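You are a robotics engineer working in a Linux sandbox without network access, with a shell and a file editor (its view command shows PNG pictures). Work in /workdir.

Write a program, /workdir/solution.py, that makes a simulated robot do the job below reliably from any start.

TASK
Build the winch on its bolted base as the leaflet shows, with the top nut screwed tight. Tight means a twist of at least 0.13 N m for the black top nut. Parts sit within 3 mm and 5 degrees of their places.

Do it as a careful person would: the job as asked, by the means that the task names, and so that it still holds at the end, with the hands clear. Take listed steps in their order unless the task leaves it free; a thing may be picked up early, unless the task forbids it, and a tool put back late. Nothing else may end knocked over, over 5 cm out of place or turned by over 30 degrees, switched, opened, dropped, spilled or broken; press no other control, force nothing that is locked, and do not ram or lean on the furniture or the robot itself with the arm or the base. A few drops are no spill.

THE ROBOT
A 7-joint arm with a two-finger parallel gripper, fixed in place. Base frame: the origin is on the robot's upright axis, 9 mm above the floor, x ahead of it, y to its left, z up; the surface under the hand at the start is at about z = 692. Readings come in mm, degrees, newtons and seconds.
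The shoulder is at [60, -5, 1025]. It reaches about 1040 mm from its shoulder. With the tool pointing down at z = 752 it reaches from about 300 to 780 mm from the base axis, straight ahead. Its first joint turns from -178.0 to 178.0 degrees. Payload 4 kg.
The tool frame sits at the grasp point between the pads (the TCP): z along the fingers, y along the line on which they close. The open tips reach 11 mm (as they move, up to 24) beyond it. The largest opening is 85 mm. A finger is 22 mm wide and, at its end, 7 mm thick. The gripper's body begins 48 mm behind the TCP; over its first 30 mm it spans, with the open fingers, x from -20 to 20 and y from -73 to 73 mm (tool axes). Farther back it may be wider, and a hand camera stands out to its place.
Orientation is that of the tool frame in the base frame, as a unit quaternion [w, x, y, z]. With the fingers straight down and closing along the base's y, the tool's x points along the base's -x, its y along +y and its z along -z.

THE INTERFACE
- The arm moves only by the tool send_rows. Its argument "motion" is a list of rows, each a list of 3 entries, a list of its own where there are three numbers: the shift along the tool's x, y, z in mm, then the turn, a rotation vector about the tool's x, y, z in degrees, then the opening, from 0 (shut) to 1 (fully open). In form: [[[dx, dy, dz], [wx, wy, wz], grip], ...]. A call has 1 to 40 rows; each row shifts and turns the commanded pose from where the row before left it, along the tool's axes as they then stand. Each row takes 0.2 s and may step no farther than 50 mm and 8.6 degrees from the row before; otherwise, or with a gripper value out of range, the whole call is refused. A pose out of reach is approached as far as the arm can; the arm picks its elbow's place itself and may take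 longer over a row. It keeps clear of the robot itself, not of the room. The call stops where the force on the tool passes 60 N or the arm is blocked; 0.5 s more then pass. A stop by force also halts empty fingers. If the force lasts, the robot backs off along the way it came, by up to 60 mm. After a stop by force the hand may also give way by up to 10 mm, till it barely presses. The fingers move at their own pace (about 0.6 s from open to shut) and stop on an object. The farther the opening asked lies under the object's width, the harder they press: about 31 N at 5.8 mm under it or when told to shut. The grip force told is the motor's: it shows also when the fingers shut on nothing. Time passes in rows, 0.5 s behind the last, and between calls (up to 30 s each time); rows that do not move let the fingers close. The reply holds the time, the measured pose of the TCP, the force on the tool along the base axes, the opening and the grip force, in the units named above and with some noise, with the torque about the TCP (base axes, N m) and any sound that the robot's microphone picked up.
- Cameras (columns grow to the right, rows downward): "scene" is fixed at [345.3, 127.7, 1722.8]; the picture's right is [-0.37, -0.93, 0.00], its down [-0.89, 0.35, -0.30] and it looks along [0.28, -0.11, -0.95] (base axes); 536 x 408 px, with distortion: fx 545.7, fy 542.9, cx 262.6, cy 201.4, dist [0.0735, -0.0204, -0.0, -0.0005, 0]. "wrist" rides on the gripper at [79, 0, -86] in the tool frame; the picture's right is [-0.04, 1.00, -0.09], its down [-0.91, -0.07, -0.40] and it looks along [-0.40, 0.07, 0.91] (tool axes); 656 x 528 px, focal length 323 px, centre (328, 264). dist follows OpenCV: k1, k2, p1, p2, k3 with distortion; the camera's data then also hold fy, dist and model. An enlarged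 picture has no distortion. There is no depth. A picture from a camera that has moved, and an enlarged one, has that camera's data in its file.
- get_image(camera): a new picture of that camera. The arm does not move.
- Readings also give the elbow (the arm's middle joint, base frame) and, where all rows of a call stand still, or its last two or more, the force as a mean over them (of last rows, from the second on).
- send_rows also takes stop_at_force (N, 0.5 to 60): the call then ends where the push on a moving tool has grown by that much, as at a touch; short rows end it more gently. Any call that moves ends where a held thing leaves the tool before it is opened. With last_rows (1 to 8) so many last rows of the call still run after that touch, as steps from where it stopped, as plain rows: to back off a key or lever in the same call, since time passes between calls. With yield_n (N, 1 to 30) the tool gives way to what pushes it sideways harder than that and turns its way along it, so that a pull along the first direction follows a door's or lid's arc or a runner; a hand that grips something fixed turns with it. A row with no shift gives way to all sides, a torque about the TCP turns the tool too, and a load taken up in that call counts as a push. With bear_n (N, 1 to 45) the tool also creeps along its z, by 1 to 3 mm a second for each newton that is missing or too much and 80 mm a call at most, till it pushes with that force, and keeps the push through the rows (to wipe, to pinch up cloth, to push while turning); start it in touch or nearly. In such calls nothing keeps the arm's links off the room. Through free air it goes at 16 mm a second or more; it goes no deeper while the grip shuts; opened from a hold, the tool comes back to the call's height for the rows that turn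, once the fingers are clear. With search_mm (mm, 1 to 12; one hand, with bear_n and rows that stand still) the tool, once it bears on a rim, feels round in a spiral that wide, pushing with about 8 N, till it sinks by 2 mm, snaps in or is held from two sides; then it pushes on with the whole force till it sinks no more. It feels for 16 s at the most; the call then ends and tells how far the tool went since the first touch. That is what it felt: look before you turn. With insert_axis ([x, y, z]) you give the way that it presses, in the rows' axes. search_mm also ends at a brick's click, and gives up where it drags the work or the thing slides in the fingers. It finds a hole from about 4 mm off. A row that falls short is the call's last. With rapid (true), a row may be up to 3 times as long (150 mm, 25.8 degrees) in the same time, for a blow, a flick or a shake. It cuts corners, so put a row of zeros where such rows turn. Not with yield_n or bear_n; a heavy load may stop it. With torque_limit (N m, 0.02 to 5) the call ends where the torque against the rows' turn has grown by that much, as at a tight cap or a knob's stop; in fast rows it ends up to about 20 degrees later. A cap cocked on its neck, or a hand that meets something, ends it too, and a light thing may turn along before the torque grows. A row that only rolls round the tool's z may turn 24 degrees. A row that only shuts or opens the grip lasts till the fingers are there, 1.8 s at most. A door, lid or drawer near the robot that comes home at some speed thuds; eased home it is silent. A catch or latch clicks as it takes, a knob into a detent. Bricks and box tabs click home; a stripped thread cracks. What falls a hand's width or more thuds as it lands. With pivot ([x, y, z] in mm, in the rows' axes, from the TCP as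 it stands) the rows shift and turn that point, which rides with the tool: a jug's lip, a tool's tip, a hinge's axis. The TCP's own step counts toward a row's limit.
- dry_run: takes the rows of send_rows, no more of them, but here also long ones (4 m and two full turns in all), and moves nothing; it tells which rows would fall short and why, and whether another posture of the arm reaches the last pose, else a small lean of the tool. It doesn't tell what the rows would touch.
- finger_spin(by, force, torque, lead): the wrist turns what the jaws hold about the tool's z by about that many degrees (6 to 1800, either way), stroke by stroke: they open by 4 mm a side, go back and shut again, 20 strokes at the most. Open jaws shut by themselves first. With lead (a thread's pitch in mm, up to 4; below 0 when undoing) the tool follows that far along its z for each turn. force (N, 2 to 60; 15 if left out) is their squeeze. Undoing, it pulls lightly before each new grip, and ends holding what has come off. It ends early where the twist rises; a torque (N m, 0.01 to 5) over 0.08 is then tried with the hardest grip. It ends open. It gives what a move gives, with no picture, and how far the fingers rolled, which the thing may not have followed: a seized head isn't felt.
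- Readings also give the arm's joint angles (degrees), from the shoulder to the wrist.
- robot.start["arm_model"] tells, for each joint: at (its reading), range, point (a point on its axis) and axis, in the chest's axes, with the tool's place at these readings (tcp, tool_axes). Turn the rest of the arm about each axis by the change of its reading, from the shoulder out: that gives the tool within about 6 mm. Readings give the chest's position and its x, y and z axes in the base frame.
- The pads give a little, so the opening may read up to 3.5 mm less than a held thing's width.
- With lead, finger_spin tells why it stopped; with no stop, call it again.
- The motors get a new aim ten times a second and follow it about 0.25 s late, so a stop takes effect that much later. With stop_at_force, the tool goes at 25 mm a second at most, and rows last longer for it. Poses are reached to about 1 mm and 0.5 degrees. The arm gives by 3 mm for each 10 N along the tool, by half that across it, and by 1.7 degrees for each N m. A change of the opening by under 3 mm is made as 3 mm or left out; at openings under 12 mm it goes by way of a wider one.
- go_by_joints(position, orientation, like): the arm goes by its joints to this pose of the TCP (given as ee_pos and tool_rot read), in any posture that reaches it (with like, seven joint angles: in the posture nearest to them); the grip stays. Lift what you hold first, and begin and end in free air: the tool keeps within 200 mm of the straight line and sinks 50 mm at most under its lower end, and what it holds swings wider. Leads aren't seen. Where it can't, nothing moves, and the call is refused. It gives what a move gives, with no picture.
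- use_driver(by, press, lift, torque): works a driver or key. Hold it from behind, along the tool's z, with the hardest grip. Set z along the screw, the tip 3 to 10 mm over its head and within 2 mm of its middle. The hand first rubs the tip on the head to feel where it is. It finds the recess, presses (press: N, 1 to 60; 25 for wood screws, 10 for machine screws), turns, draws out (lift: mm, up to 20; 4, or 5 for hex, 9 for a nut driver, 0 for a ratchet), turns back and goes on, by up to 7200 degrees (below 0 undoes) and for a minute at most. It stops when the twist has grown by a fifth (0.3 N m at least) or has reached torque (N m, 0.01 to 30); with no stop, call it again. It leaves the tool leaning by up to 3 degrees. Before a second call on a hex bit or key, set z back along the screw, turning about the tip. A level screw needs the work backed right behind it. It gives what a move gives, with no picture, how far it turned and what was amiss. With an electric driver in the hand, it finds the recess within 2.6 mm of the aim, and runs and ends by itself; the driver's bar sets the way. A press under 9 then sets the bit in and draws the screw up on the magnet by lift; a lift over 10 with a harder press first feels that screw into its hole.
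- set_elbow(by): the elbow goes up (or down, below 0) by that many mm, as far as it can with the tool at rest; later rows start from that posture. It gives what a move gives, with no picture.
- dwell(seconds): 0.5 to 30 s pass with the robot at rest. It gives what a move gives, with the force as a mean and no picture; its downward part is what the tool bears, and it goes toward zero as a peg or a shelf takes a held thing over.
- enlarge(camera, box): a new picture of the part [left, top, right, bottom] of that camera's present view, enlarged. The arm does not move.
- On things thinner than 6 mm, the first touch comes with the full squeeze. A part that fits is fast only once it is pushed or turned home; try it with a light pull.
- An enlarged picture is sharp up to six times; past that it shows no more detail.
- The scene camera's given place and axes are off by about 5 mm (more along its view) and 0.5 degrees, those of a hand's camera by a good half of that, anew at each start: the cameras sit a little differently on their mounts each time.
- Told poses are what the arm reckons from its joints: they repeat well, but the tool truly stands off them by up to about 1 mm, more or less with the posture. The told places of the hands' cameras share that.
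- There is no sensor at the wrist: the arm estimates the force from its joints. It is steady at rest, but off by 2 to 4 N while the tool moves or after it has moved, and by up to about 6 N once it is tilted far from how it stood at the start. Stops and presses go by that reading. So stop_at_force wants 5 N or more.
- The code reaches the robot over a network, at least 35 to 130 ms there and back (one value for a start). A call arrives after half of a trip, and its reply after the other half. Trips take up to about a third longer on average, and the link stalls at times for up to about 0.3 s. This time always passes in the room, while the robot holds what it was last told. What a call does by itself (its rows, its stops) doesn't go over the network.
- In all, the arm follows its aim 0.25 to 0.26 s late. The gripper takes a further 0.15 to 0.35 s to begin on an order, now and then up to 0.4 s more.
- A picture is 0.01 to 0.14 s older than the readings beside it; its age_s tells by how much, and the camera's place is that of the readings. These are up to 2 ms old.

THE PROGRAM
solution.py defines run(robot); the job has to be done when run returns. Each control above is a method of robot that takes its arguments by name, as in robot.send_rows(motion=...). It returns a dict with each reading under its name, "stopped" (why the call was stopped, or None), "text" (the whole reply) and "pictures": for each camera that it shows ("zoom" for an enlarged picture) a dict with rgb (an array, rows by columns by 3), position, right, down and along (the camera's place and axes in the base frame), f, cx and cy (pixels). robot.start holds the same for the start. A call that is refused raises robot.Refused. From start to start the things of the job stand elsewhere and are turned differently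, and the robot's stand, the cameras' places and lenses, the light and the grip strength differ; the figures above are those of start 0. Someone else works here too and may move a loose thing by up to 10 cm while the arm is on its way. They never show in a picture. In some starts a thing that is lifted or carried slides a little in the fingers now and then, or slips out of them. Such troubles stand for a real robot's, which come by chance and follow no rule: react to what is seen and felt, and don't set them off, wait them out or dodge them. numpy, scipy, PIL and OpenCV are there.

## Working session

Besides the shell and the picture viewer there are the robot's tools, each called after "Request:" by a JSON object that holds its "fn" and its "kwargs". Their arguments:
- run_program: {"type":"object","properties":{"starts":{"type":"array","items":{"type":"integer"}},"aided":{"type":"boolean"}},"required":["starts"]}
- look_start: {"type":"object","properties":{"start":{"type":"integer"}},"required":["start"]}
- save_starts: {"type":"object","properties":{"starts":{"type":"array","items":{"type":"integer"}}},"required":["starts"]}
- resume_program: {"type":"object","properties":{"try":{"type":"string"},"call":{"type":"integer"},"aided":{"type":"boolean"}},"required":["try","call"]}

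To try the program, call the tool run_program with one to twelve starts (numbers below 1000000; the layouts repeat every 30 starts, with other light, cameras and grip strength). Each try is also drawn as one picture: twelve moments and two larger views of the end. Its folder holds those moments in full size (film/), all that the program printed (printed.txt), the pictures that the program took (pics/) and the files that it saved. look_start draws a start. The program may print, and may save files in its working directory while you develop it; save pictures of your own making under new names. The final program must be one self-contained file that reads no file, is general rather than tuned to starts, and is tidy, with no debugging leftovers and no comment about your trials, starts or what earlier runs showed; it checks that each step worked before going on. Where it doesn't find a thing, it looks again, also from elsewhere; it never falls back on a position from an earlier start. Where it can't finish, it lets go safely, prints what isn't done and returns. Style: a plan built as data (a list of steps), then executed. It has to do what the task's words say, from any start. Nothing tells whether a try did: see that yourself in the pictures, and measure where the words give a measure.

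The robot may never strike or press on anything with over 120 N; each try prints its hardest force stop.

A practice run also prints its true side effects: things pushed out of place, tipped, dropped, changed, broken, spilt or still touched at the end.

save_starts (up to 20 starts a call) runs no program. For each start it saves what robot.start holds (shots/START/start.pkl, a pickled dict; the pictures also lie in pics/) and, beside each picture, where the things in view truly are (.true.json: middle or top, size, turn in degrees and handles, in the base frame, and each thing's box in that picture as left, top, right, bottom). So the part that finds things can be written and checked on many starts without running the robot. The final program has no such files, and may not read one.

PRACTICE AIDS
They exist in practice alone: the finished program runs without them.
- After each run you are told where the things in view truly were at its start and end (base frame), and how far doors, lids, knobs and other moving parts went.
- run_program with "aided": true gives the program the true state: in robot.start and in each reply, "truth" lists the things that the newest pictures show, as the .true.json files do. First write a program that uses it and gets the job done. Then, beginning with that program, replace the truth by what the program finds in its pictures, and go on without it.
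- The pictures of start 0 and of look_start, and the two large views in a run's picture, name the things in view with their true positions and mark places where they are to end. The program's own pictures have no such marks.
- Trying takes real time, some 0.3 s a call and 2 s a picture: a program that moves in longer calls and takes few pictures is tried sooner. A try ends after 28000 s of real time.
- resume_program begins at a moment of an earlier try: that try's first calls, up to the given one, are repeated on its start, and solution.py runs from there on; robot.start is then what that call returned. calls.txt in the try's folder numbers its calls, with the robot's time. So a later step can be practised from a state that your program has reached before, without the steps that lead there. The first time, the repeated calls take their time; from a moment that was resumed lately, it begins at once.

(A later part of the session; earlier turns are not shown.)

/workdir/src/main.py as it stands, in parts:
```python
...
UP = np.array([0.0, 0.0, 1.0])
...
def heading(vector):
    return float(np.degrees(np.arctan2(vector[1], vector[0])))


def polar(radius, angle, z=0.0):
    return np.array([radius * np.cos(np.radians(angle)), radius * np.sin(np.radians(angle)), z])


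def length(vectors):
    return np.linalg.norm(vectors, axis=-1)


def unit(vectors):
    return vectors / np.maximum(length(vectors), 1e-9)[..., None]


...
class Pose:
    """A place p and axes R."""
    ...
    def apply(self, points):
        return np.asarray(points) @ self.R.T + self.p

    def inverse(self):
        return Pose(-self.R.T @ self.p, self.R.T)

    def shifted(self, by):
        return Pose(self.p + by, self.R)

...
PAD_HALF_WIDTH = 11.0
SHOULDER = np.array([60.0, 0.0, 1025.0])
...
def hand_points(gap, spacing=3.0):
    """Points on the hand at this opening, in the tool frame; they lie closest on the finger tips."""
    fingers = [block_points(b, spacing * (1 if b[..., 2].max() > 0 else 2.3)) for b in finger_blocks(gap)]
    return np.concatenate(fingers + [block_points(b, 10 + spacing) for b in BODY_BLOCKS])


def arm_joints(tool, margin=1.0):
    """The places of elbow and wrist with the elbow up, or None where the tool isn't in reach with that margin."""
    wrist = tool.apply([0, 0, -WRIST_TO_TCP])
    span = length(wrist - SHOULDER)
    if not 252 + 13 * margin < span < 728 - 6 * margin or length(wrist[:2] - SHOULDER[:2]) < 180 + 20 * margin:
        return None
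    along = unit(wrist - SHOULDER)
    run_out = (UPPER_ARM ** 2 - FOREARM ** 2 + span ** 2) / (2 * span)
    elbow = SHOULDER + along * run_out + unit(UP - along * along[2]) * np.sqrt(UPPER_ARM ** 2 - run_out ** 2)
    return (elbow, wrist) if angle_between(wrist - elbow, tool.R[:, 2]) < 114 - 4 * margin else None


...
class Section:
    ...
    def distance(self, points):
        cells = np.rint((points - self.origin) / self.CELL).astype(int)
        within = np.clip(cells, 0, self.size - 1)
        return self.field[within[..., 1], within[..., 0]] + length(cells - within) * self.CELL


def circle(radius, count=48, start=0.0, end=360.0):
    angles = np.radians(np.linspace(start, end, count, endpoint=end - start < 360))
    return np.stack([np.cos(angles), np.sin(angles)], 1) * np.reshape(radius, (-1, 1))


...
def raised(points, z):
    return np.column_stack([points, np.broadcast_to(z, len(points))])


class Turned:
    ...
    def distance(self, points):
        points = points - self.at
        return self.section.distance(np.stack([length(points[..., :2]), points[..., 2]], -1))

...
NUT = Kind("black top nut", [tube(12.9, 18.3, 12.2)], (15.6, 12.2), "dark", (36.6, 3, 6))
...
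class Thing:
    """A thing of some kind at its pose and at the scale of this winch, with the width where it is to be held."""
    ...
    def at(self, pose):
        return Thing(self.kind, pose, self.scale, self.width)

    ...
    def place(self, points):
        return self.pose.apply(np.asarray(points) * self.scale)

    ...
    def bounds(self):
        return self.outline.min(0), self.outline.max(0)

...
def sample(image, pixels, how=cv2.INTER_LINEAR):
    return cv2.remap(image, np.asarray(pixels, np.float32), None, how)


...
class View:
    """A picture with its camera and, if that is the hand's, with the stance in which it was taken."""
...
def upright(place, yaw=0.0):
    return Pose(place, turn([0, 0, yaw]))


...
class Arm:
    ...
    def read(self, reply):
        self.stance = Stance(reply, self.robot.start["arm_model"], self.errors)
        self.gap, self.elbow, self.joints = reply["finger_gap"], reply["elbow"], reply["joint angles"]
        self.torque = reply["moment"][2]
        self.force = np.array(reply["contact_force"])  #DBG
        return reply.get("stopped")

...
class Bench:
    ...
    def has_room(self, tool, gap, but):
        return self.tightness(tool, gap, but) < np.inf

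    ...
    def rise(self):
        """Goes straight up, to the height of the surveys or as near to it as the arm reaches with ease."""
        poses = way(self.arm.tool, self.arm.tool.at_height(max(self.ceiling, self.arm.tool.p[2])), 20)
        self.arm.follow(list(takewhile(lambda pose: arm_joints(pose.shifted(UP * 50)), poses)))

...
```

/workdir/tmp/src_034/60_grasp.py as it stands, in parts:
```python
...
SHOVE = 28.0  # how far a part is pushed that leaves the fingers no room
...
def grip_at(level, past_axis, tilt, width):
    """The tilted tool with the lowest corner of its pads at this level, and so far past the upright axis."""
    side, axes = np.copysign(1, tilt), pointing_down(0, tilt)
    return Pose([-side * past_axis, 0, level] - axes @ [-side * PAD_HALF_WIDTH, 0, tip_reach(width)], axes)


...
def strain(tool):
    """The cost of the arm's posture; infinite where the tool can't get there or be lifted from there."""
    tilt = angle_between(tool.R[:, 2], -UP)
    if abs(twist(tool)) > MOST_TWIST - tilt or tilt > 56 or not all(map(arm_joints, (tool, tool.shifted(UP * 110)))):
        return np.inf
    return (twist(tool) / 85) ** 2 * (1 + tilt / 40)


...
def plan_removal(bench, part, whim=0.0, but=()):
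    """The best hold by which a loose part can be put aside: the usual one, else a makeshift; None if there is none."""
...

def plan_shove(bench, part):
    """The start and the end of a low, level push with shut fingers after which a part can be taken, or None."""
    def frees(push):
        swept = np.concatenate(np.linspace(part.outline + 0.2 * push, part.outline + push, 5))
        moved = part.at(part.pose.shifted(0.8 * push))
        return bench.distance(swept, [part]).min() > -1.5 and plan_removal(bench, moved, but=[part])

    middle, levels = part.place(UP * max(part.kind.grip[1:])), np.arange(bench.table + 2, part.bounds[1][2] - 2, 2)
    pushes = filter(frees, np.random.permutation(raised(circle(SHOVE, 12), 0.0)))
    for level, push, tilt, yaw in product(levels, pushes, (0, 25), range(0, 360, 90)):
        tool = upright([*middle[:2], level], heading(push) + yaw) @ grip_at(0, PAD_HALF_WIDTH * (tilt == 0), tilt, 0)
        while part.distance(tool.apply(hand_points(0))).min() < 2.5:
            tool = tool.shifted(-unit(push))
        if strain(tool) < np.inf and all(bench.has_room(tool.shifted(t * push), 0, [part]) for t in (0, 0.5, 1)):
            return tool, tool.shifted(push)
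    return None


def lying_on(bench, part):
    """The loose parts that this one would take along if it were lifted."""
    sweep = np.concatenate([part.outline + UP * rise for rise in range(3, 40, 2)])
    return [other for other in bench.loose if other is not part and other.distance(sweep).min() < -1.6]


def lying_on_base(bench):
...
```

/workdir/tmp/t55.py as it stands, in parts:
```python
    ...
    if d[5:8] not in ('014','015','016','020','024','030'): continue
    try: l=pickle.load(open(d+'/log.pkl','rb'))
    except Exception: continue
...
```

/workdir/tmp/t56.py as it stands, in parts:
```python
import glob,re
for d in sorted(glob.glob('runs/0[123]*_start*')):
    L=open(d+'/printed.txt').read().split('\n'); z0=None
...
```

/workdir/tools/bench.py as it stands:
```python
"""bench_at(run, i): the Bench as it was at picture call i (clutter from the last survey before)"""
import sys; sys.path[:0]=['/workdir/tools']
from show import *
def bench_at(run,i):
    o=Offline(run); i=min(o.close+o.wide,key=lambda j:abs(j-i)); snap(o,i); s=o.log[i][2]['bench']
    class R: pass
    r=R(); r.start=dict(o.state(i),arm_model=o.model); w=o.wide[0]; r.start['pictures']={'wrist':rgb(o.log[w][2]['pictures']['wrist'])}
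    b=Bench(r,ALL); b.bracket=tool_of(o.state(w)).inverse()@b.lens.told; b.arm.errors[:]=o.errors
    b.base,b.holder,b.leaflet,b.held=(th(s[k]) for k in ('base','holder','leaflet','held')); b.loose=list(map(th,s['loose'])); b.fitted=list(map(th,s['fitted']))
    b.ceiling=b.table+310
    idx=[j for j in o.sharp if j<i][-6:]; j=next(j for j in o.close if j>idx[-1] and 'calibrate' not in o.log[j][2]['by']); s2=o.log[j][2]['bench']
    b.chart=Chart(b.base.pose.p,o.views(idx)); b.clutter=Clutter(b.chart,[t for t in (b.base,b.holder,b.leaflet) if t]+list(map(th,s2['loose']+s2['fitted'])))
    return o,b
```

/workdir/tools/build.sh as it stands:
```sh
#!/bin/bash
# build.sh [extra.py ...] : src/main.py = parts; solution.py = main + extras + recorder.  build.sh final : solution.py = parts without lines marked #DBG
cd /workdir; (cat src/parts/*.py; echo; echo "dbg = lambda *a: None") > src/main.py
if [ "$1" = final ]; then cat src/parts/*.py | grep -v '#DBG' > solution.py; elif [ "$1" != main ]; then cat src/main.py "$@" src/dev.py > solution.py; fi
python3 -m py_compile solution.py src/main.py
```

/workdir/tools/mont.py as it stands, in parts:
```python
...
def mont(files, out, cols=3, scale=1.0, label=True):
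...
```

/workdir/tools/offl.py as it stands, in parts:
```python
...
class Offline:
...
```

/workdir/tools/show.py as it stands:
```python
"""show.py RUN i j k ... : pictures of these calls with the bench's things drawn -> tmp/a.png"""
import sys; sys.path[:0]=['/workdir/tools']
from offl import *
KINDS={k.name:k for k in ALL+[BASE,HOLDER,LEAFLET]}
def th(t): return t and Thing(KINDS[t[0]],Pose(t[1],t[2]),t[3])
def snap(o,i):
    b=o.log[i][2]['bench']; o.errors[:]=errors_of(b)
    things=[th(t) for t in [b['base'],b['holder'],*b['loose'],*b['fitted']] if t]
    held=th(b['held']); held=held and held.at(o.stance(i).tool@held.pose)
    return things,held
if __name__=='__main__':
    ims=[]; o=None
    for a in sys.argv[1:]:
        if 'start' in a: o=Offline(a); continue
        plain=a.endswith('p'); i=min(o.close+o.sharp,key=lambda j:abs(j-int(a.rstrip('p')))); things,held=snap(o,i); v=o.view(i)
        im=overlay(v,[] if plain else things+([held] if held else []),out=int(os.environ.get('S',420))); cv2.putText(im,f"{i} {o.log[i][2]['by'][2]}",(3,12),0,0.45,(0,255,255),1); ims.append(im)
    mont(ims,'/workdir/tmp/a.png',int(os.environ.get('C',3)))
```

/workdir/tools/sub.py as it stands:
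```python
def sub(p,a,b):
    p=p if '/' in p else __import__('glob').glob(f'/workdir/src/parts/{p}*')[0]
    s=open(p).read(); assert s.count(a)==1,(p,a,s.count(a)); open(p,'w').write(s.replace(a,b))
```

View /workdir/tmp/a.png

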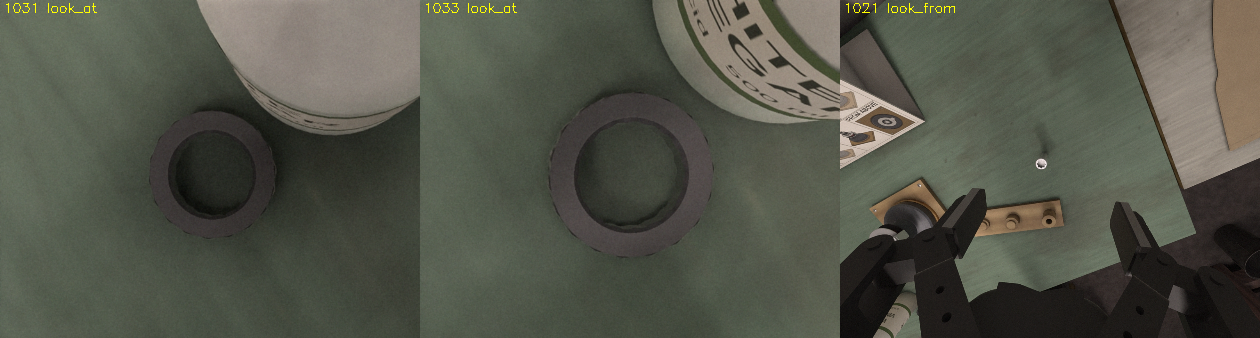

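```bash
cd /workdir && cat > tmp/e6.py <<'E'
import sys; sys.path.insert(0,'/workdir/tools')
from sub import sub
sub('10','252 + 13 * margin < span < 728 - 6 * margin or length(wrist[:2] - SHOULDER[:2]) < 180 + 20 * margin','243 + 22 * margin < span < 728 - 6 * margin or length(wrist[:2] - SHOULDER[:2]) < 175 + 25 * margin')
sub('50','arm_joints(pose.shifted(UP * 50)), poses','arm_joints(pose.shifted(UP * 55), 0), poses')
s=open('src/parts/60_grasp.py').read()
a=s.index('def plan_shove('); b=s.index('def lying_on(')
s=s[:a]+'''def plan_shove(bench, part):
    """The start and the end of a low, level push with shut fingers that frees a part or gives it more room, or None."""
    def is_open(push):
        swept = np.concatenate(np.linspace(part.outline + 0.2 * push, part.outline + push, 5))
        on_table = length(bench.clutter.inner_table - middle - push).min() < 80
        return on_table and bench.distance(swept, [part]).min() > -1.5

    def room(push):
        return bench.distance(part.outline + push, [part], far=60.0).mean()

    middle, levels = part.place(UP * max(part.kind.grip[1:])), np.arange(bench.table + 1, part.bounds[1][2] - 1, 2)
    pushes = list(filter(is_open, np.random.permutation(raised(circle(SHOVE, 12), 0.0))))
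    freeing = [push for push in pushes if plan_removal(bench, part.at(part.pose.shifted(0.8 * push)), but=[part])]
    for choice in (freeing, [push for push in pushes if room(push) > room(0)]):
        for level, push, tilt, yaw in product(levels, choice, (0, 25), range(0, 360, 45)):
            tool = upright([*middle[:2], level], heading(push) + yaw) @ grip_at(0, PAD_HALF_WIDTH * (tilt == 0), tilt, 0)
            while part.distance(tool.apply(hand_points(0))).min() < 2.5:
                tool = tool.shifted(-unit(push))
            if strain(tool) < np.inf and all(bench.has_room(tool.shifted(t * push), 0, [part]) for t in (0, 0.5, 1)):
                return tool, tool.shifted(push)
    return None


'''+s[b:]
open('src/parts/60_grasp.py','w').write(s)
E
python3 tmp/e6.py; tools/build.sh main; cat > tmp/t59.py <<'E'
import sys; sys.path[:0]=['/workdir/tools']
from bench import *
o,b=bench_at('035_start52',1034); part=next(p for p in b.loose if p.kind is NUT); print(part.pose.p, length(b.clutter.inner_table-part.top).min())
for n in range(5):
    t=time.time(); h=plan_removal(b,part)
    if h: print('hold',h.cost); break
    p=plan_shove(b,part); print('shove',p and (p[0].p-part.pose.p,p[1].p-p[0].p),'%.0f s'%(time.time()-t))
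    if not p: break
    b.loose.remove(part); part=part.at(part.pose.shifted(.8*(p[1].p-p[0].p))); b.loose.append(part)
b.loose.remove(part); c=np.array([323,312,b.table])
for r in (58,70,85):
    out=[]
    for a in range(-120,240,45):
        part=Thing(NUT,Pose(c+polar(r,a)),b.base.scale); s=''
        for n in range(4):
            b.loose.append(part); h=plan_removal(b,part); p=None if h else plan_shove(b,part); b.loose.remove(part)
            s+='H' if h else 's' if p else 'X'
            if not p: break
            part=part.at(part.pose.shifted(.8*(p[1].p-p[0].p)))
        out.append(s)
    print(r,out,flush=True)
E
export OMP_NUM_THREADS=1 OPENBLAS_NUM_THREADS=1; timeout 560 python3 tmp/t59.py
```

```text
[270.36 292.15 736.31] 15.48135409685196
shove None 19 s
58 ['X', 'H', 'H', 'H', 'X', 'X', 'X', 'X']
70 ['H', 'H', 'H', 'H', 'H', 'H', 'X', 'X']
85 ['H', 'H', 'H', 'H', 'H', 'H', 'H', 'X']
```

```bash
cd /workdir; cat > tmp/t60.py <<'E'
import sys,glob; sys.path[:0]=['/workdir/tools']
from show import *
ims=[]; done=set()
for d in sorted(glob.glob('runs/0[123]*_start*'))[::-1]:
    s=int(d.split('start')[1])%30
    if s in done or d[5:8] not in ('015','016','020','024','030','035') or not os.path.exists(d+'/log.pkl'): continue
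    o=Offline(d[5:]); b=o.log[o.close[-1]][2]['bench']; L=th(b['leaflet']); done.add(s)
    p=rgb(o.log[0][2]['pictures']['scene']); v=View(p)
    u,w=np.meshgrid(np.linspace(-225,225,250),np.linspace(350,-10,190))
    P=L.place(np.stack([w*.447,w*.894,u],-1)); c=v.told.inverse().apply(P); xy=c[...,:2]/c[...,2:]; r2=(xy**2).sum(-1,keepdims=True); k=p.get('dist',[0,0])
    px=xy*(1+k[0]*r2+k[1]*r2**2)*v.focal+v.centre
    im=np.ascontiguousarray(sample(p['rgb'],px,cv2.INTER_CUBIC)[...,::-1]); cv2.putText(im,str(s),(2,12),0,.5,(0,0,255),1); ims.append(im)
mont(ims[:20],'tmp/a.png',5)
E
export OMP_NUM_THREADS=1 OPENBLAS_NUM_THREADS=1; timeout 300 python3 tmp/t60.py
```

```text
(no output)
```

View /workdir/tmp/a.png

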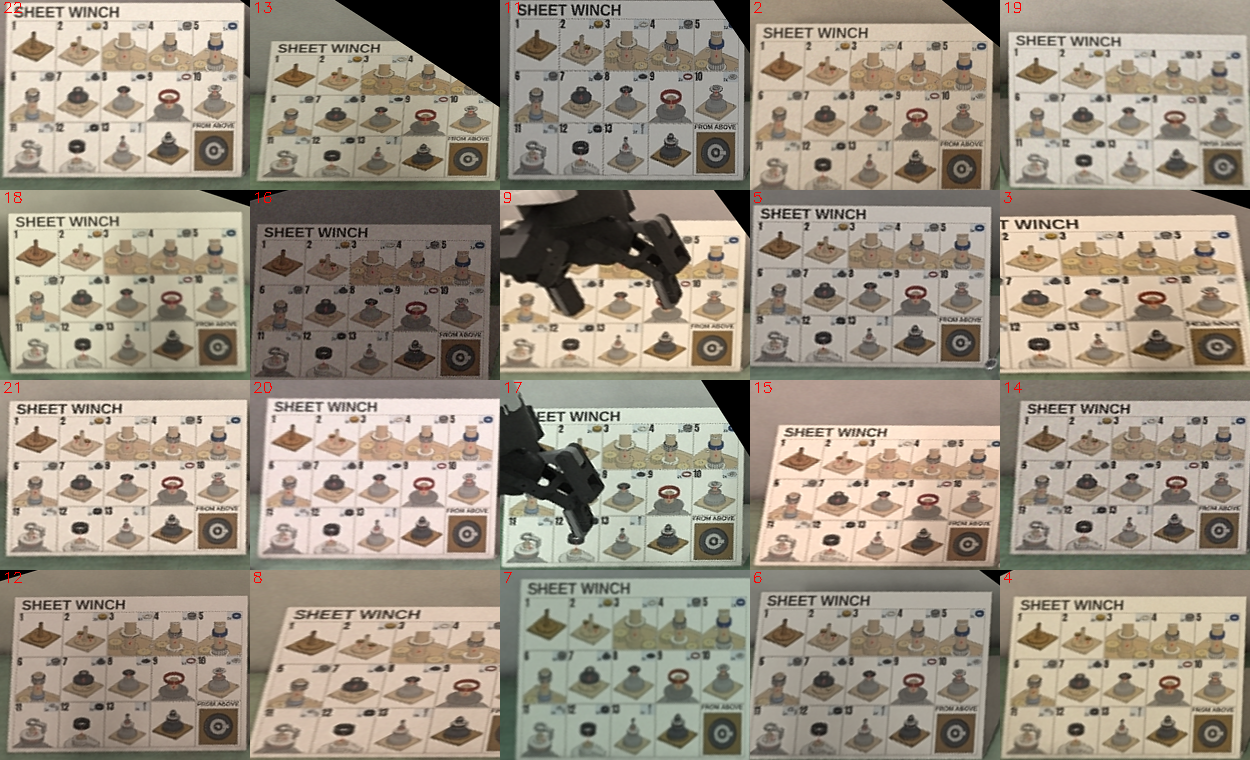

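View /workdir/runs/030_start48/film.png

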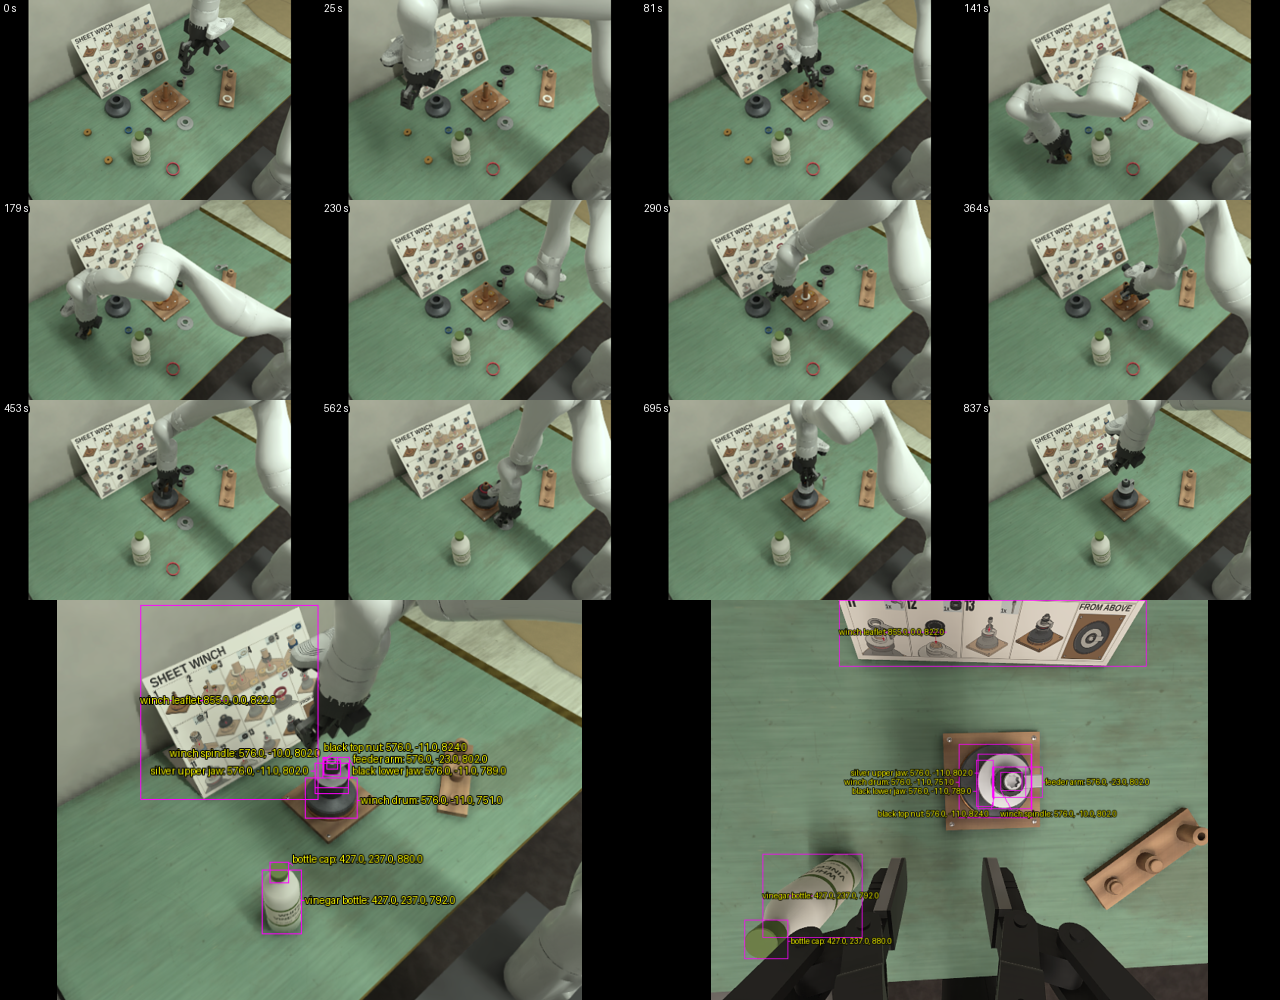

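```bash
cd /workdir; tools/build.sh final; awk 'length>125{print FILENAME": "FNR": "length}' solution.py; wc -l solution.py; python3 -m pyflakes solution.py 2>&1 | head; python3 - <<'E'
import re,ast
s=open('/workdir/solution.py').read(); t=ast.parse(s)
names=[n.name for n in ast.walk(t) if isinstance(n,(ast.FunctionDef,ast.ClassDef))]+re.findall(r'\b[A-Z][A-Z_]{2,}\b',s)+re.findall(r'self\.(\w+)',s)
print({n for n in names if len(re.findall(r'\b'+n+r'\b',s))<2})
E
grep -n -B1 -A1 "^# ----" solution.py | head -5; tools/build.sh
```

```text
1812 solution.py
python3.13: No module named pyflakes
{'INTER_CUBIC', 'WARP_INVERSE_MAP', 'INTER_AREA', 'INTER_LINEAR', 'INTER_NEAREST', 'run', '__matmul__', 'TCP'}
19-
20:# ---------------------------------------------------------------- geometry
21-
--
107-
```

```bash
cd /workdir && ls src/parts && wc -l src/parts/*.py && cat tools/build.sh
```

```text
00_head.py
10_hand.py
20_shapes.py
30_vision.py
35_find.py
40_arm.py
50_bench.py
60_grasp.py
70_steps.py
  106 src/parts/00_head.py
  126 src/parts/10_hand.py
  182 src/parts/20_shapes.py
  270 src/parts/30_vision.py
  291 src/parts/35_find.py
   66 src/parts/40_arm.py
  268 src/parts/50_bench.py
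  212 src/parts/60_grasp.py
  311 src/parts/70_steps.py
 1832 total
#!/bin/bash
# build.sh [extra.py ...] : src/main.py = parts; solution.py = main + extras + recorder.  build.sh final : solution.py = parts without lines marked #DBG
cd /workdir; (cat src/parts/*.py; echo; echo "dbg = lambda *a: None") > src/main.py
if [ "$1" = final ]; then cat src/parts/*.py | grep -v '#DBG' > solution.py; elif [ "$1" != main ]; then cat src/main.py "$@" src/dev.py > solution.py; fi
python3 -m py_compile solution.py src/main.py
```

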